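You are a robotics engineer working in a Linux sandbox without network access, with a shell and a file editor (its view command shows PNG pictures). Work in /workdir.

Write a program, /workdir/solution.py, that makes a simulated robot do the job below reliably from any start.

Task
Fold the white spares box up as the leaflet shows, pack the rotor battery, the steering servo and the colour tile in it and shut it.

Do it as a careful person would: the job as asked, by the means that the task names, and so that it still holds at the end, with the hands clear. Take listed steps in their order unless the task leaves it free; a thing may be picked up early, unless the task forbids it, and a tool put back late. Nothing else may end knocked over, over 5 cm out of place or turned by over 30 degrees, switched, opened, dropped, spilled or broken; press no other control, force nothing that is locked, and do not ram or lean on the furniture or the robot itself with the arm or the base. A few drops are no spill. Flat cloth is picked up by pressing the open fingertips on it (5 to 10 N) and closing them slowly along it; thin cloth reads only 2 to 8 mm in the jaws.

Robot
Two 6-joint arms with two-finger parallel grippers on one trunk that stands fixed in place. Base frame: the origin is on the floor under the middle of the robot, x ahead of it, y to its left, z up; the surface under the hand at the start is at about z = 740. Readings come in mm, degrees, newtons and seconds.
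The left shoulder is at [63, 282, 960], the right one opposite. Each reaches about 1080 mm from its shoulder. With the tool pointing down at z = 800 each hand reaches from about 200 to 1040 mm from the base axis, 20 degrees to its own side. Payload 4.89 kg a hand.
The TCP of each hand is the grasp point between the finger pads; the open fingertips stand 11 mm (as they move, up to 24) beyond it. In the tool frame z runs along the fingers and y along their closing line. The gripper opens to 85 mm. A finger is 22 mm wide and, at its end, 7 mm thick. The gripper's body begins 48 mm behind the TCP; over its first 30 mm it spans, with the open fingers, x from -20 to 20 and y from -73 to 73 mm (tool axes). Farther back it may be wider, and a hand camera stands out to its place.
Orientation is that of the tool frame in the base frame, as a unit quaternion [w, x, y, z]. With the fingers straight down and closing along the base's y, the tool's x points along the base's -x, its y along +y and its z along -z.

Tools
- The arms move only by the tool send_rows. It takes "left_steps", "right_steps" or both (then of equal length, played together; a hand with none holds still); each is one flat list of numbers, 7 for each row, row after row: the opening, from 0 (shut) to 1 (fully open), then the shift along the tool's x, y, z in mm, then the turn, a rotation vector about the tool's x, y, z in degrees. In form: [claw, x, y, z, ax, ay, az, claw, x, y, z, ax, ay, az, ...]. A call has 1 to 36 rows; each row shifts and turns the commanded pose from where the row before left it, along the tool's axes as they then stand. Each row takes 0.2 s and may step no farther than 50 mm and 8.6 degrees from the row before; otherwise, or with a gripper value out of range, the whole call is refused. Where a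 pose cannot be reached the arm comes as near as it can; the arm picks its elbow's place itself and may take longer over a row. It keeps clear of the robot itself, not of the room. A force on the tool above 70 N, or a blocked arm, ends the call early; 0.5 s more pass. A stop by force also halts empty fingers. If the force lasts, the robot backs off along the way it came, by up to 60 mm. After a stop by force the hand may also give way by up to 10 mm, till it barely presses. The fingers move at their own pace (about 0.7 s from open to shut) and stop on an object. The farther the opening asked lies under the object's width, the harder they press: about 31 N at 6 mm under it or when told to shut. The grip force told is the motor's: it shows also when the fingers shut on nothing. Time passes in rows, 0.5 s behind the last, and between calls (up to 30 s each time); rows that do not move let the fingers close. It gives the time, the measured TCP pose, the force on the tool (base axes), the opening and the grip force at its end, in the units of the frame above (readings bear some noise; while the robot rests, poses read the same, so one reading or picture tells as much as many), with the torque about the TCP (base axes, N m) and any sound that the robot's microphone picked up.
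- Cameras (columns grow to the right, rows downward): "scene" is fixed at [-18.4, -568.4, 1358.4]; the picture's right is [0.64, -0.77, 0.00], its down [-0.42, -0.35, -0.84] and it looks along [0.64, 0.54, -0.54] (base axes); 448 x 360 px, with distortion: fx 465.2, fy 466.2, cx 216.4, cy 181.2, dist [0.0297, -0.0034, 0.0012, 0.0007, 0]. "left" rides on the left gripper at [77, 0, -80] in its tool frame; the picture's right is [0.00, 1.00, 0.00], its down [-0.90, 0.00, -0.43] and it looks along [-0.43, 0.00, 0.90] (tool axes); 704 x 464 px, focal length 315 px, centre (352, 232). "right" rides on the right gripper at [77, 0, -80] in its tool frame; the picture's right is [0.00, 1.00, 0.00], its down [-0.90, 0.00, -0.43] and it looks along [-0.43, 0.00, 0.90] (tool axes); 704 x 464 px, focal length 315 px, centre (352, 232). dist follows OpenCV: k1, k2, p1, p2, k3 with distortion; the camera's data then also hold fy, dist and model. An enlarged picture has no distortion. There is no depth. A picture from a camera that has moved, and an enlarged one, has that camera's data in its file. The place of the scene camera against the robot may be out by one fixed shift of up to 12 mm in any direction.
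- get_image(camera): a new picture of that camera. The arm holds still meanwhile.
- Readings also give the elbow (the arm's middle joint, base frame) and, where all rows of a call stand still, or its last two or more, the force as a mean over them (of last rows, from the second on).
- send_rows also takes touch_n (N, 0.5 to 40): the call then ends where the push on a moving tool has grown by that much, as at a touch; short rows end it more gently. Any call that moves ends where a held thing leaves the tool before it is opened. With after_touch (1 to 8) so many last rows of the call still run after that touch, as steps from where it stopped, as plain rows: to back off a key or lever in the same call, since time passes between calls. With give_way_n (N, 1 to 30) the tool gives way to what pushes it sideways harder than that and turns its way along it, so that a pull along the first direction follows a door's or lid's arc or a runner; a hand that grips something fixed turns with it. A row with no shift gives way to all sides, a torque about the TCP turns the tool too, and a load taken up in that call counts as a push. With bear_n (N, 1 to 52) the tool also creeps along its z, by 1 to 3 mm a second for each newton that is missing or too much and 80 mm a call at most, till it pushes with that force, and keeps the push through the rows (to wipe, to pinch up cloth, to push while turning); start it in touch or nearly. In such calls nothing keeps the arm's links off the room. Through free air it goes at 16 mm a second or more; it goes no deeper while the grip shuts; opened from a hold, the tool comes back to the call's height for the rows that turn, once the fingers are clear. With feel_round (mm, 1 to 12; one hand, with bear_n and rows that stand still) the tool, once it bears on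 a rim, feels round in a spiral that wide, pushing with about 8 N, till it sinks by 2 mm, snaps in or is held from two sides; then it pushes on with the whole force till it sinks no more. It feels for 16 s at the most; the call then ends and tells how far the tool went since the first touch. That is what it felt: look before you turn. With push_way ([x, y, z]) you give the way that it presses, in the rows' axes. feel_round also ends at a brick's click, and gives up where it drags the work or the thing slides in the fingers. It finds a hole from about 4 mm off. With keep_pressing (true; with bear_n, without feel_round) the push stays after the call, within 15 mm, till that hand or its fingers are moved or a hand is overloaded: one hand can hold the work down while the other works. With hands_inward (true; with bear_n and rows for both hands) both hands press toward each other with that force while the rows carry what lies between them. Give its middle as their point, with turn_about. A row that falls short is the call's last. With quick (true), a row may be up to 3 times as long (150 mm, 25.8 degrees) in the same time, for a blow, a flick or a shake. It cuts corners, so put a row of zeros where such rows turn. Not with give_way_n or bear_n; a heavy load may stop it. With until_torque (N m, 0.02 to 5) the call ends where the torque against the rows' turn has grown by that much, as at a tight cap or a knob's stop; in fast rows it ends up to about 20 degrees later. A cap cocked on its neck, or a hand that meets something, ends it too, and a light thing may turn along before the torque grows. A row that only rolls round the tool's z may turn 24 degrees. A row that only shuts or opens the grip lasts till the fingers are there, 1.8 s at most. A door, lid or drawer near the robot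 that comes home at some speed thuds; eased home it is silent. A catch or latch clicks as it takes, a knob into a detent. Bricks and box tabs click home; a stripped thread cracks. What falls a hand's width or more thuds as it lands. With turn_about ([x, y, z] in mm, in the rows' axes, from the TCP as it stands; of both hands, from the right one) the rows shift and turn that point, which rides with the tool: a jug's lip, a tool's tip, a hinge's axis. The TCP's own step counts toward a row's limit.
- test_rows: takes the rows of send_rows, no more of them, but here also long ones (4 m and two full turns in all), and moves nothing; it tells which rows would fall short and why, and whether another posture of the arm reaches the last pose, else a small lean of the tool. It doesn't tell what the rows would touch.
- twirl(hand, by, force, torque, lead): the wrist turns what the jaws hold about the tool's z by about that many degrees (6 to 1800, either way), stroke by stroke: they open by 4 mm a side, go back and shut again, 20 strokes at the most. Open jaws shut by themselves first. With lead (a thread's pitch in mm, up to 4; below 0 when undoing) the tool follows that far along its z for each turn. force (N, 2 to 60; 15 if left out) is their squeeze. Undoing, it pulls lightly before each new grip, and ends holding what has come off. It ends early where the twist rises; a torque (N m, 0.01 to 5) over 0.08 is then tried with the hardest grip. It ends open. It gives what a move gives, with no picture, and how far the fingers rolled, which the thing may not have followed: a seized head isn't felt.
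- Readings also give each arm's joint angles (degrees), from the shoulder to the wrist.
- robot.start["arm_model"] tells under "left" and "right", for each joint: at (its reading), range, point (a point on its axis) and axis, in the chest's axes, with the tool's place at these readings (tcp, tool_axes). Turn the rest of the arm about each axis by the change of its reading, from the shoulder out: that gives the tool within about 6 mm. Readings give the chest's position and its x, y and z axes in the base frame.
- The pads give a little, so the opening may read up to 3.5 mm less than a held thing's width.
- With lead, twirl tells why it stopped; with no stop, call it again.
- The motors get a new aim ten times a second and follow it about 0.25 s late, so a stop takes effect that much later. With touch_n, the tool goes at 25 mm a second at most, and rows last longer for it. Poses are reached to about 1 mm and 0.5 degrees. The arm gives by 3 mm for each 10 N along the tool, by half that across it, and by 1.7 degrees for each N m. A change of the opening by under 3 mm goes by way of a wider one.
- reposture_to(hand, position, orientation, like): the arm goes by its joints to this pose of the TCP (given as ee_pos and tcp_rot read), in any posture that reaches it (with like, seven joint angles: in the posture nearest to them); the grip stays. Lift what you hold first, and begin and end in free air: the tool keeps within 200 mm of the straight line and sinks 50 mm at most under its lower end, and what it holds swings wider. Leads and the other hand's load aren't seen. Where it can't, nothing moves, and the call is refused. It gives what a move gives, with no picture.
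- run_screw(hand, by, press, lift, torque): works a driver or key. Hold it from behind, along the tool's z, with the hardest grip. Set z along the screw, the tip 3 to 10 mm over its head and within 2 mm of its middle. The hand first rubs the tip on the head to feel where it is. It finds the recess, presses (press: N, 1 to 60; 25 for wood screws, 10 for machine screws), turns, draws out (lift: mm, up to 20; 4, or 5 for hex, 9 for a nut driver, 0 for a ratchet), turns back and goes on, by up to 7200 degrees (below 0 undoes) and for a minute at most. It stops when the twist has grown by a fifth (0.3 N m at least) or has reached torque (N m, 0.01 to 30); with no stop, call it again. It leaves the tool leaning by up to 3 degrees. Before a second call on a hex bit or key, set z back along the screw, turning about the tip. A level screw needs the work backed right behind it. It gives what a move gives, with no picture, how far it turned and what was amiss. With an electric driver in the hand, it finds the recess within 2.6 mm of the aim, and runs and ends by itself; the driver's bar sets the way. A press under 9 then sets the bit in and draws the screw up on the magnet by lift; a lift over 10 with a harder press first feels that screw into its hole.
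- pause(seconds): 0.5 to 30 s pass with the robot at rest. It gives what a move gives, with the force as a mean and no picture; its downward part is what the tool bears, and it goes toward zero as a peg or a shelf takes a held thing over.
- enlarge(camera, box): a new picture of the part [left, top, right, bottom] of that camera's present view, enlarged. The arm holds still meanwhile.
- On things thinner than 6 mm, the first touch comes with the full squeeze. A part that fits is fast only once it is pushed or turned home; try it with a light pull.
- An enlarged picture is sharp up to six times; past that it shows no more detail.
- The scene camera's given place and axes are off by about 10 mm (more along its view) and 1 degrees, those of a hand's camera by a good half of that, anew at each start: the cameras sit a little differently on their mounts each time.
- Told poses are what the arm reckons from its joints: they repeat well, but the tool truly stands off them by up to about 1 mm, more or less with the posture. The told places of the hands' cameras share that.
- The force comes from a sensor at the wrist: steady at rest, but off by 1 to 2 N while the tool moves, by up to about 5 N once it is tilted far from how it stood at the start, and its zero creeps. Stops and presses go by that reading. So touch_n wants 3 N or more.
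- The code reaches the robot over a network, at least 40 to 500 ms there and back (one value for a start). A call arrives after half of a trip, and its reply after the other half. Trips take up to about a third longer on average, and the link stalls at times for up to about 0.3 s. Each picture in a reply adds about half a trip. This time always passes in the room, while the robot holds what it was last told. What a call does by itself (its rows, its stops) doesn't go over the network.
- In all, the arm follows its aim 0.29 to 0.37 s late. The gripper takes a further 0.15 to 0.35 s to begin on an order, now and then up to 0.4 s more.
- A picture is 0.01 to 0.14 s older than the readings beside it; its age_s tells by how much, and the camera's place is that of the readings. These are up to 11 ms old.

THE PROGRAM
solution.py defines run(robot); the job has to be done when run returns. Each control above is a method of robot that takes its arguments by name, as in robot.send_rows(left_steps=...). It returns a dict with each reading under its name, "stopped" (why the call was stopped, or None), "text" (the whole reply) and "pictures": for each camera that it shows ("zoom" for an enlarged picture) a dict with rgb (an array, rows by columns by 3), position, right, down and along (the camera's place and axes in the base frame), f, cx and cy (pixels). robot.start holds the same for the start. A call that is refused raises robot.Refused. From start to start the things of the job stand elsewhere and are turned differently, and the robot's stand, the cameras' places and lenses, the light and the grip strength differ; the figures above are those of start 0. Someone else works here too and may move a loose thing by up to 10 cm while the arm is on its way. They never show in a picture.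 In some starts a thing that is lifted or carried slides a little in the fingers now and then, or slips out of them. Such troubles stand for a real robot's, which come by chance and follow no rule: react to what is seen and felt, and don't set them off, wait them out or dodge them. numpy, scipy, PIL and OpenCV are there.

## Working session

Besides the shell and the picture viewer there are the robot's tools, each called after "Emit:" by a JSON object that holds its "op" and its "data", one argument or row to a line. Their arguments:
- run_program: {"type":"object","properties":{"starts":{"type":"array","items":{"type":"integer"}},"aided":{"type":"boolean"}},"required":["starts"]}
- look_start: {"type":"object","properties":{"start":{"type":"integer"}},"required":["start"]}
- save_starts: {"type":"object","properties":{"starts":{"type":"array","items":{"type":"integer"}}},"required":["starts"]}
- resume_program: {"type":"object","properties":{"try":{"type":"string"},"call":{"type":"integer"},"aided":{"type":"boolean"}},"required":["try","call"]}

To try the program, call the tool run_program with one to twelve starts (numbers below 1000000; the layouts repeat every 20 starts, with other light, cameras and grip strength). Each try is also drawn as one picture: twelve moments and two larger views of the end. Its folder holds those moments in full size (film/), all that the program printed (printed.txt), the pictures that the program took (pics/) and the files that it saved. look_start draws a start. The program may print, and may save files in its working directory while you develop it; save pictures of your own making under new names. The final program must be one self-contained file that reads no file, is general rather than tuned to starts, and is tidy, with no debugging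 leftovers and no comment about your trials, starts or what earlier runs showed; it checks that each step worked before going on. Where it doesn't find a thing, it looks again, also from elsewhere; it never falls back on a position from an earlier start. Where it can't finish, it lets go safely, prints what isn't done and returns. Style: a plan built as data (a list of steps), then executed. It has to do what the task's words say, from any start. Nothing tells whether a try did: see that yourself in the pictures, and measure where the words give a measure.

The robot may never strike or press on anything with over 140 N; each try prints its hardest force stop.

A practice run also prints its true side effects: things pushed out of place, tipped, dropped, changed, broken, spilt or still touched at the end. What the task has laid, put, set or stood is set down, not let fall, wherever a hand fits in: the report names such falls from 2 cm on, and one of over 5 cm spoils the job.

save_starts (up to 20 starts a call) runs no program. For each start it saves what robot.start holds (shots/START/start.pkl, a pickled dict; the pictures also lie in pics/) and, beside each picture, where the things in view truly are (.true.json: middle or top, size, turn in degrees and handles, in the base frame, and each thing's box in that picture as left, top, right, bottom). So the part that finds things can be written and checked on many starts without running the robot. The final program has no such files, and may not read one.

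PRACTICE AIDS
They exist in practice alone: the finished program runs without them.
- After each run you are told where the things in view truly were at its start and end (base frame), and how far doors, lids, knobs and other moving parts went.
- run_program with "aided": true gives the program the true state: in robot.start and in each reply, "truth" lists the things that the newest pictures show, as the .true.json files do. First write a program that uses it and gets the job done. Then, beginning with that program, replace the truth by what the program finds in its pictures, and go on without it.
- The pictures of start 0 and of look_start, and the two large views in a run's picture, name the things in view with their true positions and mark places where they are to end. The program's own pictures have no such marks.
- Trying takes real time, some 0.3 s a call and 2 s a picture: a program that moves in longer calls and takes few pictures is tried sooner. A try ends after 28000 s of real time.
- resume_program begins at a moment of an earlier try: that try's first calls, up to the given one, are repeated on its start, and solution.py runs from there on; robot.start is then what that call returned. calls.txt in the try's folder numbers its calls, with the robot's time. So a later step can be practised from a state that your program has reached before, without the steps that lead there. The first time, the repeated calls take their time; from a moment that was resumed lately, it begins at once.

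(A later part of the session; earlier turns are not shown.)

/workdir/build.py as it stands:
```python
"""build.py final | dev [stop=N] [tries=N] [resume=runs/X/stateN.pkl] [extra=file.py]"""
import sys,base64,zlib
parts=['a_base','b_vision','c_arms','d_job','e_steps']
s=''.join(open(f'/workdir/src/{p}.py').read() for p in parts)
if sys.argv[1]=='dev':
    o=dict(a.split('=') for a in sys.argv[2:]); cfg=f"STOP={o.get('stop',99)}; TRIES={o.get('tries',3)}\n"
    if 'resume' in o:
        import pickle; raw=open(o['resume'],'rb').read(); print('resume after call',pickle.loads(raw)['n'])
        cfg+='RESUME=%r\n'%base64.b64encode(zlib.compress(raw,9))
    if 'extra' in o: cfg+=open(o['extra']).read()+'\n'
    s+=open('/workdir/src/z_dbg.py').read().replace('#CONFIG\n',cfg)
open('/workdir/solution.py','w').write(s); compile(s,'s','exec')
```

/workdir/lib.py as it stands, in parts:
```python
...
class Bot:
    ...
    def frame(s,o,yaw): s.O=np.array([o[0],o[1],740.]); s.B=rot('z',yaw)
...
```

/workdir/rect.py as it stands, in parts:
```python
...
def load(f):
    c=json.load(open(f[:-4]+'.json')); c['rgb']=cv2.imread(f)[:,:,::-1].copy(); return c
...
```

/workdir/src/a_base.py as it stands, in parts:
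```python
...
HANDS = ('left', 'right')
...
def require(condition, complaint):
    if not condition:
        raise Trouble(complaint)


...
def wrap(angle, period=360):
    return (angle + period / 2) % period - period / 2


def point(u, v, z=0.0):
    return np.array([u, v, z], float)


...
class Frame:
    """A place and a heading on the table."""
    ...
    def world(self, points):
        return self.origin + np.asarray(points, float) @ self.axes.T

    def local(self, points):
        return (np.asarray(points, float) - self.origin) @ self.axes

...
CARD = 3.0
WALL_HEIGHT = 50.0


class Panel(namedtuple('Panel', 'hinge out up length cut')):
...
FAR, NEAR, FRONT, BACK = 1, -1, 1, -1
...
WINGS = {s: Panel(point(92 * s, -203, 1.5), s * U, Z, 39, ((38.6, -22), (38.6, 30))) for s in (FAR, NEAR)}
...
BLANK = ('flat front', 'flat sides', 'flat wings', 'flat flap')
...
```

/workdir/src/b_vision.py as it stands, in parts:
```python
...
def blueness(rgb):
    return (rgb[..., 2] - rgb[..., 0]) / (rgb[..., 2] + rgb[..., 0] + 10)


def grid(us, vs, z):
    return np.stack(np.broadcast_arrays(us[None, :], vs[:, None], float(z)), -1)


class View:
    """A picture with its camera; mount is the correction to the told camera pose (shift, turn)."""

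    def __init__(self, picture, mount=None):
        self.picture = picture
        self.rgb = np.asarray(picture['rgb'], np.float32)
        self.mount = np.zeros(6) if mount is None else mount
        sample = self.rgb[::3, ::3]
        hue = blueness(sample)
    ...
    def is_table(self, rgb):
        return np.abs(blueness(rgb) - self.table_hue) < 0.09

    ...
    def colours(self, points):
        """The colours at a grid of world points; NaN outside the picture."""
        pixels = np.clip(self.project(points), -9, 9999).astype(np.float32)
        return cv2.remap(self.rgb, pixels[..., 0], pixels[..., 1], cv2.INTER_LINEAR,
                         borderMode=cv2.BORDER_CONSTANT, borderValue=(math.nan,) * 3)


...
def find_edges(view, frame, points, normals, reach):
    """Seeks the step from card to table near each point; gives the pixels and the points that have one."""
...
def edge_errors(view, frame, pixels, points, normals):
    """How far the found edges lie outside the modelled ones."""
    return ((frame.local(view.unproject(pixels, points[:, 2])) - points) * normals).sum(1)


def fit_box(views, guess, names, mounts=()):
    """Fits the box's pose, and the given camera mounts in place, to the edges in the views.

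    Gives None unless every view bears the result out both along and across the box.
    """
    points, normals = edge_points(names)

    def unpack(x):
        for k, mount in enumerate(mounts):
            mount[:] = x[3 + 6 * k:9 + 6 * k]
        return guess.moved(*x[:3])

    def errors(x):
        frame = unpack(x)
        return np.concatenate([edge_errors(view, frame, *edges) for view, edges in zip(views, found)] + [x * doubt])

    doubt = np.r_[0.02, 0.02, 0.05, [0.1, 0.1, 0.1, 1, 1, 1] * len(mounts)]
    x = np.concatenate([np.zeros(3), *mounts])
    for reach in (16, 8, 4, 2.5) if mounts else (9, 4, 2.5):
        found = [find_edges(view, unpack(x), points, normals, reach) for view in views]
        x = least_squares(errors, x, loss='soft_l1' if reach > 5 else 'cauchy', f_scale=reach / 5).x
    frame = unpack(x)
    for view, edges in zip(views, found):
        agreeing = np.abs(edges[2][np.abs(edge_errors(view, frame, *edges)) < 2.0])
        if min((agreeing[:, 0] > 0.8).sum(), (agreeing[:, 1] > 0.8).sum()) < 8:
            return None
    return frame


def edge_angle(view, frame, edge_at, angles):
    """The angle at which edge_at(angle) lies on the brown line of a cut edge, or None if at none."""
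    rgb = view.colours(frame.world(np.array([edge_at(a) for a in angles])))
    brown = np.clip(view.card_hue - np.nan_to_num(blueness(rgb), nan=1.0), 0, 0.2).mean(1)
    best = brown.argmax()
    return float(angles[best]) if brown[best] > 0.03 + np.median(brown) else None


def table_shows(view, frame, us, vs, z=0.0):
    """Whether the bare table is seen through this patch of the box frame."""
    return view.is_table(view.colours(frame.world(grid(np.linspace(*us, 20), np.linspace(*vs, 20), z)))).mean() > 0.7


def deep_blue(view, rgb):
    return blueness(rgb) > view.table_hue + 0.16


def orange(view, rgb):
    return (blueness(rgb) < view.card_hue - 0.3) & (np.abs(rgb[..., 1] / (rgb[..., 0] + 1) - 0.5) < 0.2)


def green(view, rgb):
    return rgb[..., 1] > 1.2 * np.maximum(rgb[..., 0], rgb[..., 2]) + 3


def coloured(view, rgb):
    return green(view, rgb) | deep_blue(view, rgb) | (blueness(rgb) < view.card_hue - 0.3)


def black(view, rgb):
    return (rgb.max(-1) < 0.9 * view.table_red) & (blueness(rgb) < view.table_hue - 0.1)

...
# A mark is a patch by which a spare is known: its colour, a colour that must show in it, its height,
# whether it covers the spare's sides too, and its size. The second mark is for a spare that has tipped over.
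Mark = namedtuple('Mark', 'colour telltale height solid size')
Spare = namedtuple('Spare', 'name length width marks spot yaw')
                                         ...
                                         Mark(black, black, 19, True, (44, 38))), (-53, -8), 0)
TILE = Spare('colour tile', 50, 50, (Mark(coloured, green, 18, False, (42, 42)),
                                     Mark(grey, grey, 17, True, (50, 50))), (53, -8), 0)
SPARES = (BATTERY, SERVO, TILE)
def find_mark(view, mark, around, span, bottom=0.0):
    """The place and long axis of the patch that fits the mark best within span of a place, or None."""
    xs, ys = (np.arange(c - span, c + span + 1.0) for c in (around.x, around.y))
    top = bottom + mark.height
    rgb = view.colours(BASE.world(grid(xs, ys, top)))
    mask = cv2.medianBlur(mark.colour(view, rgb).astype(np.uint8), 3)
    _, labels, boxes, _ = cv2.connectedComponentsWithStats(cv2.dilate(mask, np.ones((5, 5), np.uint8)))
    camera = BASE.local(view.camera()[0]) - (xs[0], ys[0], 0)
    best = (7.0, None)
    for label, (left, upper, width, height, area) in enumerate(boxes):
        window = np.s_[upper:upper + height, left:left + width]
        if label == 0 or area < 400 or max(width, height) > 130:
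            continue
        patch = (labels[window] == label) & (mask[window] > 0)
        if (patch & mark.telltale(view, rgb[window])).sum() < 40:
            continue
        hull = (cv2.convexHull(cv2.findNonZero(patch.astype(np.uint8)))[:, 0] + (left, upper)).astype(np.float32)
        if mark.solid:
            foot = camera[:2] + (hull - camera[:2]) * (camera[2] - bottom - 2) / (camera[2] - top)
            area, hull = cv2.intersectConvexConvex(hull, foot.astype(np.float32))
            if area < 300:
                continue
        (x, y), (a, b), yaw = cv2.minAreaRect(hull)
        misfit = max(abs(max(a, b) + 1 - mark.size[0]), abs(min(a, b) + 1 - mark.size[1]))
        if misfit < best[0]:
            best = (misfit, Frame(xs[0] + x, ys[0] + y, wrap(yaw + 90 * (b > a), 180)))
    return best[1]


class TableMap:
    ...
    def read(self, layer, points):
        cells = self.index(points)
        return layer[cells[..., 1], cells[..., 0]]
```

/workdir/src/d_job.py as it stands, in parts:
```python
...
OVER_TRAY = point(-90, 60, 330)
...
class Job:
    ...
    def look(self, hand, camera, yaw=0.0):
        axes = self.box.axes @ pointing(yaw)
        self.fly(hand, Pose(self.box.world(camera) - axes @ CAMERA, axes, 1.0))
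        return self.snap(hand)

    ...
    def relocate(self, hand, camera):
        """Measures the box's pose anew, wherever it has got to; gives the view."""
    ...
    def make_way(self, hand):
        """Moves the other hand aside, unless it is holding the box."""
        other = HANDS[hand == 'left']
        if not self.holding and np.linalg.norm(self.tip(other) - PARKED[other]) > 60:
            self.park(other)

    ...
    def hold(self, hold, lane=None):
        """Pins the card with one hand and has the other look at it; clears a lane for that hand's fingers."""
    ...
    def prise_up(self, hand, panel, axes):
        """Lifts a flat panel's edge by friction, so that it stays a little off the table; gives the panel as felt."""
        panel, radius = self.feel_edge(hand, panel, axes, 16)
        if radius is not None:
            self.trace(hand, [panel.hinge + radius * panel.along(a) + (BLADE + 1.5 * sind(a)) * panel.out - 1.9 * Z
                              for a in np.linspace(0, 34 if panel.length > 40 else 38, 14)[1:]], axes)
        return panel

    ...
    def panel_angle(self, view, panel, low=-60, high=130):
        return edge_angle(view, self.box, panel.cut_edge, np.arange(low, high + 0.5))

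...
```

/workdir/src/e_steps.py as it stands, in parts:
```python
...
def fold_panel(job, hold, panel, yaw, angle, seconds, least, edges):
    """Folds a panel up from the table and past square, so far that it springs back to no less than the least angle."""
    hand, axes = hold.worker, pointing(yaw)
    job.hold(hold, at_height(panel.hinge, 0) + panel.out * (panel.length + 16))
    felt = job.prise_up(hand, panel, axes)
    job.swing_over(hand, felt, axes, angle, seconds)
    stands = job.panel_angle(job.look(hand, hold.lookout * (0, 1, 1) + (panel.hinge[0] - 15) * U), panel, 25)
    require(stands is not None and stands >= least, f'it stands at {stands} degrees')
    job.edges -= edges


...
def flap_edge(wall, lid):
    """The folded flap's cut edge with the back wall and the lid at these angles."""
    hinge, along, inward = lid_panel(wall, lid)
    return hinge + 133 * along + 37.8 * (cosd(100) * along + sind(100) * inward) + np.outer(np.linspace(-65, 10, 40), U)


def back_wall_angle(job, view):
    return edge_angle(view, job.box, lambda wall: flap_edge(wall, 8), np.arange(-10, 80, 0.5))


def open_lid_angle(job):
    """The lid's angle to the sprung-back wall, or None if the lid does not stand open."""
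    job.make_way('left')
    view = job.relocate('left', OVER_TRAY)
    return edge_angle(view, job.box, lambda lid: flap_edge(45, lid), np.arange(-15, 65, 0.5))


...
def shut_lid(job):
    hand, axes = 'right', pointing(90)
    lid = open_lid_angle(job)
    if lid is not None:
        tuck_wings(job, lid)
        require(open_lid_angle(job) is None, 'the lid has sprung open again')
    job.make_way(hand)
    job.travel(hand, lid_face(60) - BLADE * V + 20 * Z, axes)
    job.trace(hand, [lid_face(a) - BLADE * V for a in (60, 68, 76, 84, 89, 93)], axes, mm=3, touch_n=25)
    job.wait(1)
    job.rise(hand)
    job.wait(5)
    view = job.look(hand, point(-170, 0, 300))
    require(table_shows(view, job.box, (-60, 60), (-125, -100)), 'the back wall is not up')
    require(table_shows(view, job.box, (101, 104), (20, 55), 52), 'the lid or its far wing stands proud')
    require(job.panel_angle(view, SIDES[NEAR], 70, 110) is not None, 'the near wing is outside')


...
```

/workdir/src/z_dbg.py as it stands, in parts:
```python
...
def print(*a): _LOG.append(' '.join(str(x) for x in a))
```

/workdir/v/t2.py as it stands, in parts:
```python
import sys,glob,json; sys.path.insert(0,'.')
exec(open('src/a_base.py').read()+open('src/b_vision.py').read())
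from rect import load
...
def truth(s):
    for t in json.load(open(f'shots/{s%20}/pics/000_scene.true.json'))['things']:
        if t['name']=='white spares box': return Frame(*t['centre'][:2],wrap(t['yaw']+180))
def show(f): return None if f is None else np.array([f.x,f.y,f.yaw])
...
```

```bash
cd /workdir; f() { cut -c1-150 $1 | sed -n "$2" | grep -v "^  spare" | sed 's/stopped in row/STOP/; s/the force on the tool changed.*//; s/the held.*//; s/  */ /g'; }; f runs/036_start20/log.txt '/== 17/,$p'; f runs/036_start29/log.txt '/== 17/,$p';  f runs/036_start29/log.txt '/== 8/,/== 10/p'; f runs/036_start30/log.txt '/== 8/,/== 10/p'; python3 - <<'E'
import json
for t in json.load(open('/workdir/shots/3/pics/000_scene.true.json'))['things']:
    if 'flap' in t['name'] or t['name'].endswith('box') or 'tile' in t['name']: print(t)
E
```

```text
== 17 shut the lid with its wings and flap inside (after call 307)
 #308 t=620 |l [-13.7 60.3 238.7] F[-0.4 0.3 -1.3] o85 
 look 0.3 box499.6,34.0,11.2 err[ 0.2 -1. -0.2] 
 angle 10.5
 #310 t=623 |l [-41. 329.9 269.4] F[-0.3 -0.8 -0.6] o85 
 #311 t=626 |l [ 142.1 -143.1 207.5] F[-0.9 -0.2 -0.7] o0 
 #312 t=629 |r [-142.3 -143.7 207.9] F[-0.1 0. -0.6] o0 
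 #313 t=630 |l [ 142.5 -143.6 117.3] F[-0.6 0.3 -0.2] o0 |r [-142.1 -144.1 118.7] F[ 0.7 -0.5 -0.7] o0 
 #314 t=633 RW=95 LW=93 |l [ 102.4 -138. 120.9] F[ 3.5 -0.1 -0.3] o0 |r [-102.2 -138.4 121.5] F[-3.6 -0.4 -0.6] o0 
 #315 t=639 RB=90 LB=90 LID=62 |l [102.2 22.9 56.1] F[ 2. -1. 1.4] o0 |r [-101.1 22.5 56.1] F[-2.2 -1.2 0.1] o0 
 #316 t=641 RW=87 LW=87 |l [122.2 23.4 60.1] F[-0.8 -0.6 -0.3] o0 |r [-120.6 22.8 60.7] F[ 0.7 -0.5 -0.7] o0 
 #317 t=642 |l [126.5 23.4 135.2] F[-0.9 0.1 -0.5] o0 |r [-126.4 22.6 136. ] F[-0.1 0.5 -0.6] o0 
 #318 t=644 |r [-126.3 22.6 200.1] F[ 0.7 -0. -0.8] o0 
 #319 t=647 BW=90 |r [ -40.5 -399.8 270.3] F[ 0.7 -0.4 -1. ] o85 
 #320 t=648 |l [126.6 23.5 200.6] F[-0.2 -1. -0.8] o0 
 #321 t=651 |l [-40.5 330.1 268.5] F[-0.6 -0.5 -0.7] o85 
 #322 t=653 |l [-12.2 59.7 237.8] F[-0.5 -0.2 -0.6] o85 
 look 1.8 box500.7,34.7,11.0 err[-0.8 -0.6 0. ] 
 angle None
 #324 t=655 |l [-40.7 329.8 270.3] F[-0.2 0.1 -0.6] o85 
 #325 t=659 |r [ 0.9 14.2 125.5] F[ 0.4 -0.5 -0.7] o0 
 #326 t=666 LID=92 |r [ 1.3 29.6 46. ] F[ 0.2 -0.2 4.2] o0 
 #327 t=668 |l [-41.6 330.3 270.3] F[ 0.8 0.1 -0.7] o85 |r [ 1.3 29.6 45.6] F[ 0.3 -0.3 4.2] o0 
 #328 t=670 |r [ 0.6 29.1 197.8] F[ 1.1 -0. -0.4] o0 
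 #329 t=675 |l [-41.5 330.3 270.3] F[-0.6 0.3 -1. ] o85 |r [ 0.8 29.2 197.8] F[ 0.7 0.1 -0.3] o0 
 #330 t=678 |r [-91.9 0.4 208. ] F[ 0.4 -0.3 0.5] o85 
 angle 88.0
 #332 t=679 |l [-40. 330. 270.1] F[-0.2 0. -0.6] o85 
 #333 t=682 |r [ -42. -400.5 269.2] F[ 0.5 -0.5 -0.1] o85 
END at step 18 {'RS': 89, 'LS': 89, 'RF': 90, 'LF': 90, 'RB': 90, 'LB': 90, 'FW': 89, 'WT': 89, 'IW': 90, 'BW': 90, 'LID': 92, 'FL': 99, 'RW': 88, 'LW
== 17 shut the lid with its wings and flap inside (after call 303)
 #304 t=645 |l [-13. 59.9 238.8] F[ 0.3 0.1 -0.2] o85 
 look 0.5 box555.2,99.0,5.2 err[ 0.7 -1. -0.2] 
 angle 10.5
 #306 t=648 |l [-40. 330.1 270.2] F[-0.4 -0.5 -0.1] o85 
 #307 t=652 |l [ 144.6 -142.2 208.8] F[-0.2 -0.6 0.3] o0 
 #308 t=655 |r [-143.1 -144.8 208.2] F[ 1. 0.2 -0.5] o0 
 #309 t=657 |l [ 144.3 -142.5 118.8] F[-0.1 -0.8 0.8] o0 |r [-143.1 -145. 117.1] F[1. 0.7 0.2] o0 
 #310 t=660 RW=91 LW=92 |l [ 104.3 -137.9 121.8] F[ 3.7 -0.5 0.5] o0 |r [-102.4 -139.6 120.9] F[-3.3 0.7 0.3] o0 
 #311 t=666 RB=90 LB=90 LID=61 |l [103.4 23. 56.4] F[ 1.4 -1.2 1.1] o0 |r [-103.2 21.5 55.4] F[-1.7 1.1 1.2] o0 
 #312 t=668 RW=87 LW=87 |l [122.3 23.1 60.5] F[-0.7 -0.7 0.6] o0 |r [-122.5 21.6 59.8] F[ 1. 0.2 -0.3] o0 
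 #313 t=670 |l [127.9 23.3 136. ] F[-0.5 -0.4 0.4] o0 |r [-127. 21. 135.2] F[ 1. 0.3 -0.4] o0 
 #314 t=672 |r [-127.7 21. 199.9] F[ 1.3 0.5 -0.4] o0 
 #315 t=676 BW=90 |r [ -41.4 -399.6 270. ] F[ 0.5 0.9 -0.4] o85 
 #316 t=677 |l [127.9 23.4 200. ] F[-0.1 0.1 0.1] o0 
 #317 t=680 |l [-39.8 329.7 269.5] F[-0.4 -0.4 0.3] o85 
 #318 t=683 |l [-11.9 60.1 238.5] F[-0.5 0.4 0.4] o85 
 look 1.6 box556.0,100.1,5.3 err[-1.1 -1. -0.3] 
 angle None
 #320 t=686 |l [-40.1 330.2 269.7] F[-0.2 -0.3 0.2] o85 
 #321 t=689 |r [ 0.5 14.6 126.6] F[0.2 0.3 0. ] o0 
 #322 t=697 LID=91 |r [ 1. 30.3 46.6] F[0.7 1. 5. ] o0 
 #323 t=698 |l [-40.2 330.3 269.7] F[-0.7 -0. 0. ] o85 |r [ 0.9 30.2 46.2] F[0.6 0.9 4.3] o0 
 #324 t=700 |r [ 0.7 30. 198.3] F[ 0.8 0.7 -0.8] o0 
 #325 t=706 |l [-39.9 330.3 269.6] F[-0.1 -0.3 0.3] o85 |r [ 0.7 30. 198.2] F[ 0.9 0.6 -0.9] o0 
 #326 t=709 |r [-92.4 1. 209.8] F[ 0.6 0.8 -0.1] o85 
 angle 89.0
 #328 t=712 |l [-38.8 329.8 269.3] F[-0.1 0. 0.5] o85 
 #329 t=715 |r [ -40.7 -400.2 269.6] F[ 0.3 0.8 -0.7] o85 
END at step 18 {'RS': 89, 'LS': 89, 'RF': 90, 'LF': 90, 'RB': 90, 'LB': 90, 'FW': 89, 'WT': 88, 'IW': 91, 'BW': 90, 'LID': 92, 'FL': 99, 'RW': 88, 'LW
== 8 raise the front wall (after call 129)
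 #130 t=282 |l [-13.5 139.7 209.1] F[-0.7 0.3 0. ] o85 
 look 0.1 box552.3,97.6,4.8 err[-0.3 0.4 0.2] 
 #132 t=286 |l [ -0.3 184.8 28.4] F[-0.2 0. 0.8] o0 
 #133 t=288 |l [ -0.1 185.2 4.9] F[-0.3 0.3 1. ] o0 
 #134 t=290 |l [ 0. 184.5 -0.3] F[ 0.9 -0.3 2.9] o0 STOP 6 (left hand): 
 #135 t=291 |l [ 0.1 181.3 -0. ] F[-1.3 10.4 3.6] o0 
 #136 t=292 |l [ 0. 181.2 -0. ] F[-1.3 14.2 3.7] o0 
 #137 t=296 WT=45 IW=15 |l [ 0.1 156.8 43.9] F[0.3 7. 3.8] o0 
 #138 t=298 WT=19 IW=0 |l [ -0.3 187.7 0.1] F[-0.7 -0.1 0.7] o0 
 #139 t=302 RS=85 RF=86 LF=86 FW=65 WT=61 IW=11 |l [-0.2 71.1 75.6] F[0.9 1.7 3.5] o0 
 #140 t=304 |l [-0.2 71. 75.6] F[0.7 1.6 3.5] o0 |r [ 0.6 -25.8 5.8] F[-2.4 -1.3 33.5] o55 
 #141 t=306 RF=82 LF=82 FW=33 WT=32 IW=1 |l [ 0.1 176.1 90.6] F[ 0. 0.1 -0.2] o0 
 #142 t=307 |l [ 0.3 175.5 109.5] F[-0.4 0.7 0. ] o0 
 #143 t=310 |l [-13.1 140.1 210.4] F[-0.6 0.4 0.4] o85 
== 9 roll the inner wall into its slots (after call 144)
 #145 t=312 |l [ -0.1 195.1 90.1] F[-0.9 -0. 0.7] o52 
 #146 t=314 FW=39 |l [ -0.3 158.5 60.3] F[-1.2 1.2 0.3] o52 
 #147 t=319 RF=87 LF=87 FW=74 WT=76 IW=10 |l [-0. 76.2 54.2] F[0.4 0.6 4.1] o52 
 #148 t=320 RS=88 LS=88 RF=90 LF=91 FW=80 WT=89 |l [-0.4 63.1 42.9] F[-1.4 1. 3.9] o43 
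 #149 t=322 WT=93 IW=14 |l [ 0.1 61.6 39.9] F[-3. 1.2 9.6] o40 
 #150 t=324 RS=90 LS=90 LF=89 WT=83 IW=35 |l [-0. 60.4 35.3] F[-0.7 -1.9 10.1] o36 
 #151 t=326 FW=86 WT=81 IW=55 |l [ 0.2 62.1 30.7] F[-1. -0.3 3.7] o28 STOP 1 (left hand): 
 #152 t=327 FW=88 WT=86 IW=68 |l [ 0.5 63.9 23.9] F[-1.7 -2.4 4.2] o22 
 #153 t=329 WT=91 IW=71 |l [ 0.5 64.6 22.4] F[ 0.5 -7.7 4.2] o18 
 #154 t=331 IW=73 |l [ 0.5 64.9 22.7] F[ -1.2 -11. 7.8] o18 
 #155 t=332 WT=89 |l [ 0.6 65. 22.7] F[ 0.4 -9.2 8.2] o18 
 #156 t=333 |l [ 0.6 65. 22.7] F[ 1. -9.1 7.7] o17 
 #157 t=335 WT=83 IW=68 |l [ 0.2 64.1 24.3] F[-0. -1.2 3.4] o26 
 #158 t=337 WT=89 IW=73 |l [ 0.7 66.6 12.7] F[-0.9 -7.3 9.4] o27 
 #159 t=338 WT=74 IW=97 |l [ 0.7 66.1 12.8] F[-1. -9.3 10.6] o15 
 #160 t=341 FW=90 IW=105 |l [ 0.2 68.7 13.3] F[-0.3 0. 0.5] o25 
 #161 t=343 |l [ 0.3 68.7 6.7] F[ 1.3 -3.4 5.5] o9 
 #162 t=344 WT=76 |l [ 0.3 68.7 6.6] F[-2.4 -1.8 17.6] o9 
 #163 t=346 WT=78 IW=103 |l [ 0.5 68.7 6.4] F[-6.1 -0.7 27.3] o9 
 #164 t=348 IW=100 |l [ 0.3 69.5 8.5] F[-0.2 -0.2 0. ] o51 
 #165 t=349 |l [ 0.3 69.6 110.4] F[-0.2 -0.2 0.2] o51 
 #166 t=351 |l [-0.2 68.1 61.5] F[-0. -0.2 0.7] o0 
 #167 t=352 |l [-0.1 68.1 55.1] F[-0.8 0.1 1.1] o0 
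 #168 t=354 |l [-0.1 67.9 51.2] F[-0.3 0.1 0.8] o0 STOP 6 (left hand): 
 #169 t=357 WT=89 IW=90 |l [ 1. 67.8 49.8] F[-0.5 -0.1 3.1] o0 STOP 14 (left hand): 
 #170 t=359 |l [ 0.7 68.1 109.3] F[ 0. 0.2 -0.2] o0 
 #171 t=360 |l [-13.7 140.3 207.9] F[-0.2 -0.2 0.4] o85 
== 10 fold the far wing up (after call 172)
== 8 raise the front wall (after call 120)
 #121 t=284 |l [-12.6 139.8 209.5] F[ 0.1 -0.1 -0.9] o85 
 look 0.3 box558.4,9.0,-5.6 err[ 0.7 -1. -0.4] 
 #123 t=288 |l [ 0.3 183.9 28.9] F[0.8 0.5 0.1] o0 
 #124 t=290 |l [ 0.5 184.2 4. ] F[ 0.4 0.3 -0.2] o0 
 #125 t=292 |l [ 0.1 183.8 -0.3] F[ 1.1 0.5 -0.2] o0 STOP 6 (left hand): 
 #126 t=294 |l [ 0.8 180.7 -0.2] F[ 0.4 10.1 1.7] o0 
 #127 t=295 |l [ 0.8 180.6 -0.2] F[-2.3 13. 2.1] o0 
 #128 t=299 WT=44 IW=15 |l [ 1.3 156.5 44.1] F[0.3 6.5 2.8] o0 
 #129 t=301 WT=19 IW=0 |l [ 0.4 186.3 0.4] F[0.4 0.5 0.2] o0 
 #130 t=305 RS=85 LS=85 RF=87 LF=87 FW=75 WT=47 IW=11 |l [ 1. 70.3 75.7] F[0.3 2.2 3.5] o0 
 #131 t=308 |l [ 1. 70.1 75.7] F[0.7 2.2 3.5] o0 |r [ -1.1 -25.4 5.2] F[-2.8 -0.3 33.8] o54 
 #132 t=310 RF=81 LF=82 FW=40 WT=24 IW=1 |l [ 0.7 175.1 89.6] F[ 0.5 0.2 -1.1] o0 
 #133 t=311 |l [ -0.1 174.4 110.4] F[ 0.7 0.2 -0.2] o0 
 #134 t=314 |l [-12.9 139. 209.3] F[ 0.7 0.2 -0.4] o85 
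== 9 roll the inner wall into its slots (after call 135)
 #136 t=317 |l [ 0.3 194.8 89.9] F[0.3 0.7 0.3] o52 
 #137 t=319 FW=44 |l [ 0.4 158.2 59.4] F[ 0.9 1.4 -0.5] o52 
 #138 t=324 RF=95 LF=95 FW=91 WT=50 IW=9 |l [ 0.8 75.7 55.2] F[-1.3 3.3 5.2] o52 
 #139 t=325 RS=87 LS=87 RF=98 LF=98 WT=76 IW=11 |l [ 0.9 62.8 44.3] F[0.7 2.1 6.5] o44 
 #140 t=327 RS=90 LS=90 RF=90 LF=90 FW=87 WT=97 |l [ 0.9 61.3 37.2] F[1.4 1.4 4.6] o39 
 #141 t=329 IW=18 |l [ 0.9 61.2 34.6] F[-0. 1.3 9.5] o35 
 #142 t=331 IW=34 |l [ 1.2 61.7 30.2] F[-0.1 -0.9 7.5] o29 
 #143 t=333 IW=48 |l [ 1.3 61.9 27. ] F[ 1.1 -2.1 5.5] o22 
 #144 t=335 IW=62 |l [ 1.5 64. 25.7] F[ 0.6 -1.2 5.8] o18 
 #145 t=337 |l [ 1.5 64.1 25.8] F[ 1.4 -5.7 8.5] o18 
 #146 t=338 |l [ 1.5 64.2 25.8] F[ 0.7 -5.3 8.8] o17 
 #147 t=339 IW=63 |l [ 1.5 64.2 25.9] F[-0.1 -5. 8.3] o17 
 #148 t=343 WT=91 IW=55 |l [ 1. 63.7 27.1] F[-0.1 -2.2 2.3] o26 
 #149 t=344 WT=97 IW=62 |l [ 0.7 64.8 14.4] F[-0.1 -5.3 8.3] o27 
 #150 t=346 WT=82 IW=83 |l [ 0.7 64.2 15. ] F[-1.8 -6.5 9.9] o18 
 #151 t=348 FW=90 WT=79 IW=100 |l [ 0.7 65.5 15.3] F[ 0.3 0.3 -0.1] o25 
 #152 t=350 |l [ 0.6 67.8 9. ] F[-2.4 3.4 9.9] o9 heard: click, click
 #153 t=352 |l [ 0.7 67.8 8.8] F[-4.7 3.9 19.1] o9 
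 #154 t=354 |l [ 0.7 67.8 8.7] F[-7.9 5.5 27.9] o9 
 #155 t=356 |l [ 0.9 67.3 10.3] F[ 0.4 0.9 -0.6] o51 
 #156 t=358 |l [ -0.2 68. 110.3] F[ 0.4 0.4 -0.6] o51 
 #157 t=360 |l [ 0.4 67.4 62. ] F[0. 0.8 0.1] o0 
 #158 t=361 |l [ 1.1 67.7 55.5] F[-0.2 0.4 -0.4] o0 
 #159 t=363 |l [ 0.4 67.1 50.5] F[ 0.3 0.8 -0.2] o0 STOP 6 (left hand): 
 #160 t=367 WT=92 IW=87 |l [ 1. 67.3 49.3] F[-0.5 -0.7 2.5] o0 STOP 14 (left hand): 
 #161 t=369 |l [ 1. 67.8 109.3] F[ 0.4 0.4 -0.4] o0 
 #162 t=370 |l [-13.5 139.8 208. ] F[ 0.1 0.6 -0.1] o85 
== 10 fold the far wing up (after call 163)
{'name': 'white spares box', 'centre': [553.0, 44.0, 741.0], 'size': [193.0, 143.0, 3.0], 'yaw': -179.0, 'tilt': 0, 'foot_top_z': [740.0, 743.0], 'box': [176, 176, 239, 256]}
{'name': 'colour tile', 'centre': [447.0, -289.0, 749.0], 'size': [50.0, 50.0, 18.0], 'yaw': 167.0, 'tilt': 0, 'foot_top_z': [740.0, 758.0], 'box': [340, 245, 366, 273]}
{'name': 'white spares box lid flap', 'centre': [556.0, -227.0, 741.0], 'handles': [[556.0, -239.0, 741.0]], 'moves': 'turns', 'axis': [-1.0, -0.01, 0.0], 'pivot': [556.0, -208.0, 741.0], 'now': 0.0, 'shut_open': [90.0, 0.0], 'box': [310, 180, 332, 250]}
```

```bash
cd /workdir; grep -h heard runs/036_start*/log.txt | cut -c1-250; python3 - <<'E'
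import re
def sub(f,a,b):
    s=open(f).read(); assert s.count(a)==1,(f,a,s.count(a)); open(f,'w').write(s.replace(a,b))
B='src/b_vision.py'; D='src/d_job.py'; E='src/e_steps.py'
sub(B,"""    for view, edges in zip(views, found):
        agreeing = np.abs(edges[2][np.abs(edge_errors(view, frame, *edges)) < 2.0])
""","""    tolerance = 4.5 if mounts else 2.0
    for view in views:
        edges = find_edges(view, frame, points, normals, tolerance + 1)
        agreeing = np.abs(edges[2][np.abs(edge_errors(view, frame, *edges)) < tolerance])
""")
sub(B,'''def table_shows(''','''def outline_angle(view, frame, edge_at, angles):
    """The first angle at which edge_at(angle) no longer lies over the bare table: the panel stands at least so high."""
    bare = view.is_table(view.colours(frame.world(np.array([edge_at(a) for a in angles])))).mean(1)
    return float(angles[np.argmax(bare < 0.5)])


def table_shows(''')
sub(B,'''def coloured(view, rgb):
    return green(view, rgb) | deep_blue(view, rgb) | (blueness(rgb) < view.card_hue - 0.3)
''','''def coloured(view, rgb):
    """The tile's bright fields; a large blue patch is the battery."""
    _, labels, boxes, _ = cv2.connectedComponentsWithStats(deep_blue(view, rgb).astype(np.uint8))
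    small = boxes[:, 2:4].max(1) < 24
    return green(view, rgb) | small[labels] | (blueness(rgb) < view.card_hue - 0.3)
''')
sub(B,"cv2.dilate(mask, np.ones((5, 5), np.uint8)))\n    camera","cv2.dilate(mask, disc(2 if mark.solid else 5)))\n    camera")
sub(B,'''class View:''','''def disc(radius):
    return cv2.getStructuringElement(cv2.MORPH_ELLIPSE, (2 * radius + 1, 2 * radius + 1))


class View:''')
sub(E,"""    stands = job.panel_angle(job.look(hand, hold.lookout * (0, 1, 1) + (panel.hinge[0] - 15) * U), panel, 25)
    require(stands is not None and stands >= least, f'it stands at {stands} degrees')
""","""    view = job.look(hand, hold.lookout * (0, 1, 1) + (panel.hinge[0] - 15) * U)
    stands = job.panel_angle(view, panel, 25) or outline_angle(view, job.box, panel.cut_edge, np.arange(25, 90))
    require(stands >= least, f'it stands at only {stands} degrees')
""")
sub(D,"np.linspace(0, 34 if panel.length > 40 else 38, 14)[1:]","np.linspace(0, 38 if panel.length > 40 else 43, 15)[1:]")
sub(E,'''    """The lid's angle to the sprung-back wall, or None if the lid does not stand open."""
    job.make_way('left')
    view = job.relocate('left', OVER_TRAY)
    return edge_angle(view, job.box, lambda lid: flap_edge(45, lid), np.arange(-15, 65, 0.5))
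''','''    """The lid's angle to the sprung-back wall, or None if the wings hold that wall upright."""
    job.make_way('left')
    view = job.relocate('left', point(-90, -10, 340))
    if table_shows(view, job.box, (-60, 60), (-108, -92)):
        return None
    return edge_angle(view, job.box, lambda lid: flap_edge(45, lid), np.arange(-15, 65, 0.5)) or SPRUNG_LID
''')
sub(E,"flap_edge(wall, 8)","flap_edge(wall, SPRUNG_LID)")
sub('src/a_base.py',"WALL_HEIGHT = 50.0\n","WALL_HEIGHT = 50.0\nSPRUNG_LID = 8.0\n")
sub(E,"""    require(table_shows(view, job.box, (101, 104)""","""    require(table_shows(view, job.box, (-60, 60), (95, 112)), 'the flap is outside')
    require(table_shows(view, job.box, (101, 104)""")
E
cat > v/t5.py <<'E'
exec(open('v/t2.py').read().split("if __name__")[0])
import pickle
def things(s): return {t['name']:t for t in json.load(open(f'shots/{s%20}/pics/000_scene.true.json'))['things']}
for s in (22,29,20,27,30):
    fs=[f for f in sorted(glob.glob(f'runs/036_start{s}/pics/*.png')) if 'scene' not in f and '/000' not in f][:8]
    m={h:np.zeros(6) for h in HANDS}
    views=[View(load(f),m['left' if 'left' in f else 'right']) for f in fs]
    f=fit_box(views,truth(s),BLANK,list(m.values())); print(s,show(f))
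    T=things(s)
    for sp in SPARES:
        out=[]
        for v in views:
            p=find_mark(v,sp.marks[0],f,600)
            out.append('-' if p is None else (f"{np.linalg.norm(p.origin[:2]-T[sp.name]['centre'][:2]):.1f}/{wrap(p.yaw-T[sp.name]['yaw'],90):.0f}" if sp.name in T else '?'))
        print('   ',sp.name,*out)
for s,n,i,p in((30,'226_right',10,WINGS[FAR]),(30,'255_right',11,WINGS[FAR]),(20,'226_right',11,WINGS[NEAR]),(20,'253_right',12,WINGS[NEAR]),(20,'209_right',11,WINGS[FAR])):
    d=pickle.load(open(f'runs/036_start{s}/state{i}.pkl','rb')); v=View(load(f'runs/036_start{s}/pics/{n}.png'),d['mounts']['right'])
    print(s,n,outline_angle(v,Frame(*d['box']),p.cut_edge,np.arange(25,90)))
for s,n in((30,'374_left'),(20,'353_left'),(30,'362_right'),(20,'342_right')):
    d=pickle.load(open(f'runs/036_start{s}/state17.pkl','rb')); v=View(load(f'runs/036_start{s}/pics/{n}.png'),d['mounts'][n[4:]]); b=Frame(*d['box'])
    print(s,n,[None if p is None else b.local(p.origin)[:2] for sp in SPARES for p in [find_mark(v,sp.marks[0],b,450)]])
E
python3 v/t5.py
```

```text
  #145 t=295 WT=81 IW=98 |l [-0.6 68.2 50.4] F[-0.4  0.1 -0.1] o0 stopped in row 6 (left hand): the force on the tool changed by as much as was asked; the c heard: click, click
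  #169 t=357 WT=89 IW=90 |l [ 1.  67.8 49.8] F[-0.5 -0.1  3.1] o0 stopped in row 14 (left hand): the force on the tool changed by as much as was asked; the  heard: click, click
  #152 t=350  |l [ 0.6 67.8  9. ] F[-2.4  3.4  9.9] o9  heard: click, click
22 [526.75 100.58  -5.44]
    rotor battery 4.0/-1 3.4/0 - 1.4/1 4.1/-0 - 5.0/-1 -
    steering servo 6.5/1 6.4/1 - 4.3/1 - - - -
    colour tile 1.3/-4 - 0.1/-5 - 1.2/-2 1.0/-7 - 0.7/-3
29 [592.4  105.56   0.41]
    rotor battery 5.5/2 18.4/25 - 1.0/1 5.3/0 - 16.9/24 -
    steering servo 7.8/0 7.8/1 - 4.8/1 8.0/1 - 7.8/0 -
    colour tile 3.3/-6 - 8.0/-25 - 1.9/-6 1.1/-2 - 1.2/-4
20 [482.56  29.49  22.98]
    rotor battery - - - 2.4/-1 3.5/0 - 13.9/21 -
    steering servo 6.0/-0 6.1/-0 6.7/1 6.0/-0 - - - 7.6/-0
    colour tile - - - - - 2.9/-4 - 0.8/-1
27 [409.94  68.65  -5.53]
    rotor battery 5.3/0 - - 3.5/-0 - - - -
    steering servo 4.1/0 4.6/-0 - 3.6/-1 4.9/-0 - 4.7/0 -
    colour tile 1.7/-4 - - - 0.8/-4 - - 0.2/-4
30 [551.49   3.25 -26.15]
    rotor battery 16.0/23 1.8/1 - - - - - -
    steering servo - 2.8/0 - 6.0/0 - - - -
    colour tile 1.7/-4 - - - - - 2.8/-4 0.8/-4
30 226_right 41.0
30 255_right 47.0
20 226_right 25.0
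20 253_right 51.0
20 209_right 45.0
30 374_left [array([ 1.97, -5.16]), array([-53.34, -13.5 ]), array([54.58, -7.49])]
20 353_left [array([ 2.38, -5.25]), None, array([54.44, -7.5 ])]
30 362_right [None, None, array([  90.36, -370.57])]
20 342_right [None, None, array([  14.96, -437.07])]
```

```bash
cd /workdir; cat > ed.py <<'E'
def sub(f,a,b):
    s=open(f).read(); assert s.count(a)==1,(f,a,s.count(a)); open(f,'w').write(s.replace(a,b))
A='src/a_base.py'; B='src/b_vision.py'; C='src/c_arms.py'; D='src/d_job.py'; E='src/e_steps.py'; Z='src/z_dbg.py'
E
python3 - <<'E'
from ed import *
sub(B,"disc(2 if mark.solid else 5)","disc(mark.gaps // 2)")
sub(B,"""# whether it covers the spare's sides too, and its size. The second mark is for a spare that has tipped over.
Mark = namedtuple('Mark', 'colour telltale height solid size')""","""# whether it covers the spare's sides too, its size and the widest gaps in it.
# The second mark is for a spare that has tipped over.
Mark = namedtuple('Mark', 'colour telltale height solid size gaps', defaults=(4,))""")
sub(B,"18, False, (42, 42))","18, False, (42, 42), 10)")
E
python3 v/t5.py | tail -4; python3 - <<'E'
exec(open('/workdir/v/t2.py').read().split("if __name__")[0])
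import pickle
rows=[]
for s,n in((20,'353_left'),(20,'337_left'),(30,'356_left')):
    d=pickle.load(open(f'runs/036_start{s}/state17.pkl','rb')); v=View(load(f'runs/036_start{s}/pics/{n}.png'),d['mounts'][n[4:]]); b=Frame(*d['box'])
    rgb=v.colours(b.world(grid(np.arange(-110,110.),np.arange(-80,80.),20)))
    rows.append(np.hstack([np.nan_to_num(rgb).astype(np.uint8)]+[np.repeat(m[...,None],3,2).astype(np.uint8)*255 for m in (orange(v,rgb),coloured(v,rgb))])); print(v.card_hue,v.table_hue)
cv2.imwrite('v/m.png',cv2.resize(np.vstack(rows),None,fx=1.8,fy=1.8,interpolation=cv2.INTER_NEAREST)[...,::-1])
E
```

```text
30 374_left [array([ 1.97, -5.16]), array([-53.34, -13.5 ]), array([54.58, -7.49])]
20 353_left [array([ 2.38, -5.25]), None, array([54.44, -7.5 ])]
30 362_right [None, None, array([  90.36, -370.57])]
20 342_right [None, None, array([  14.96, -437.07])]
-0.04347826 0.22222222
-0.042857144 0.2173913
-0.045333333 0.21327014
```

View /workdir/v/m.png

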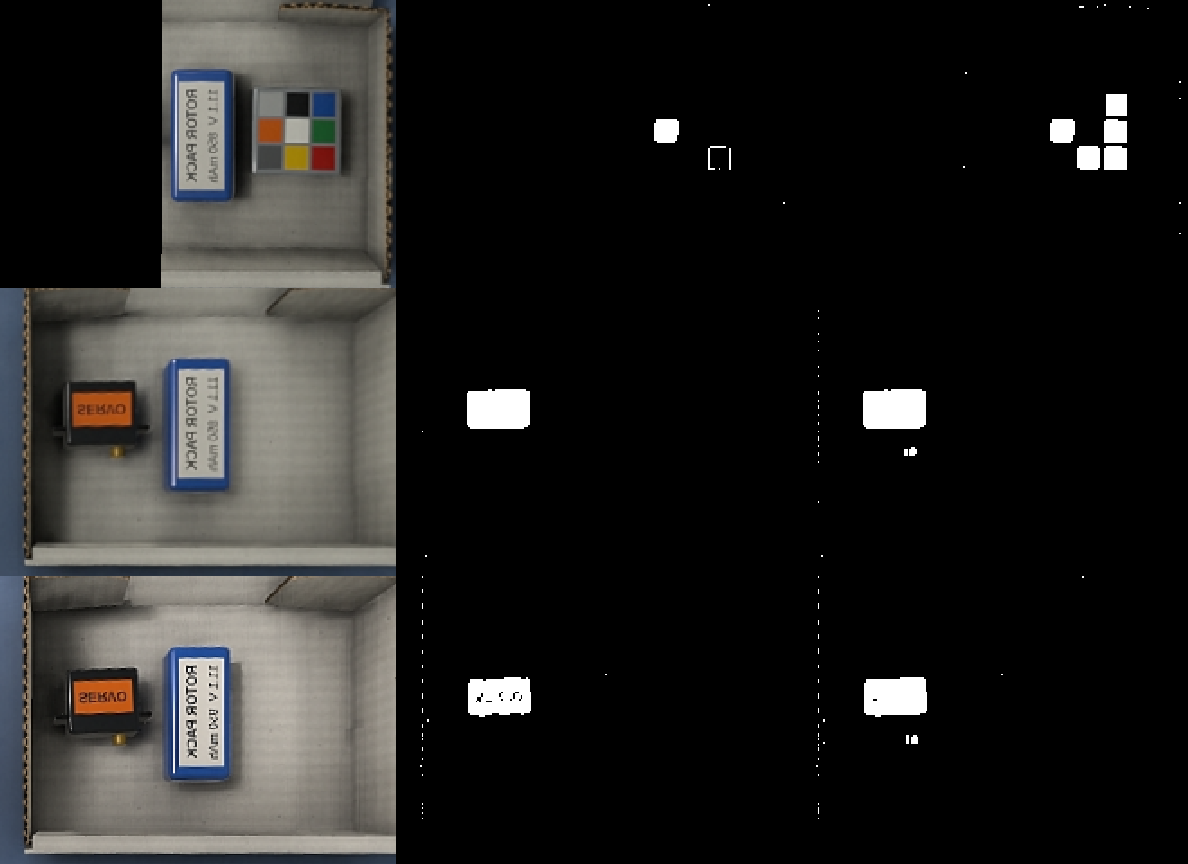

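```bash
cd /workdir; python3 build.py dev tries=3
```

```text
(no output)
```

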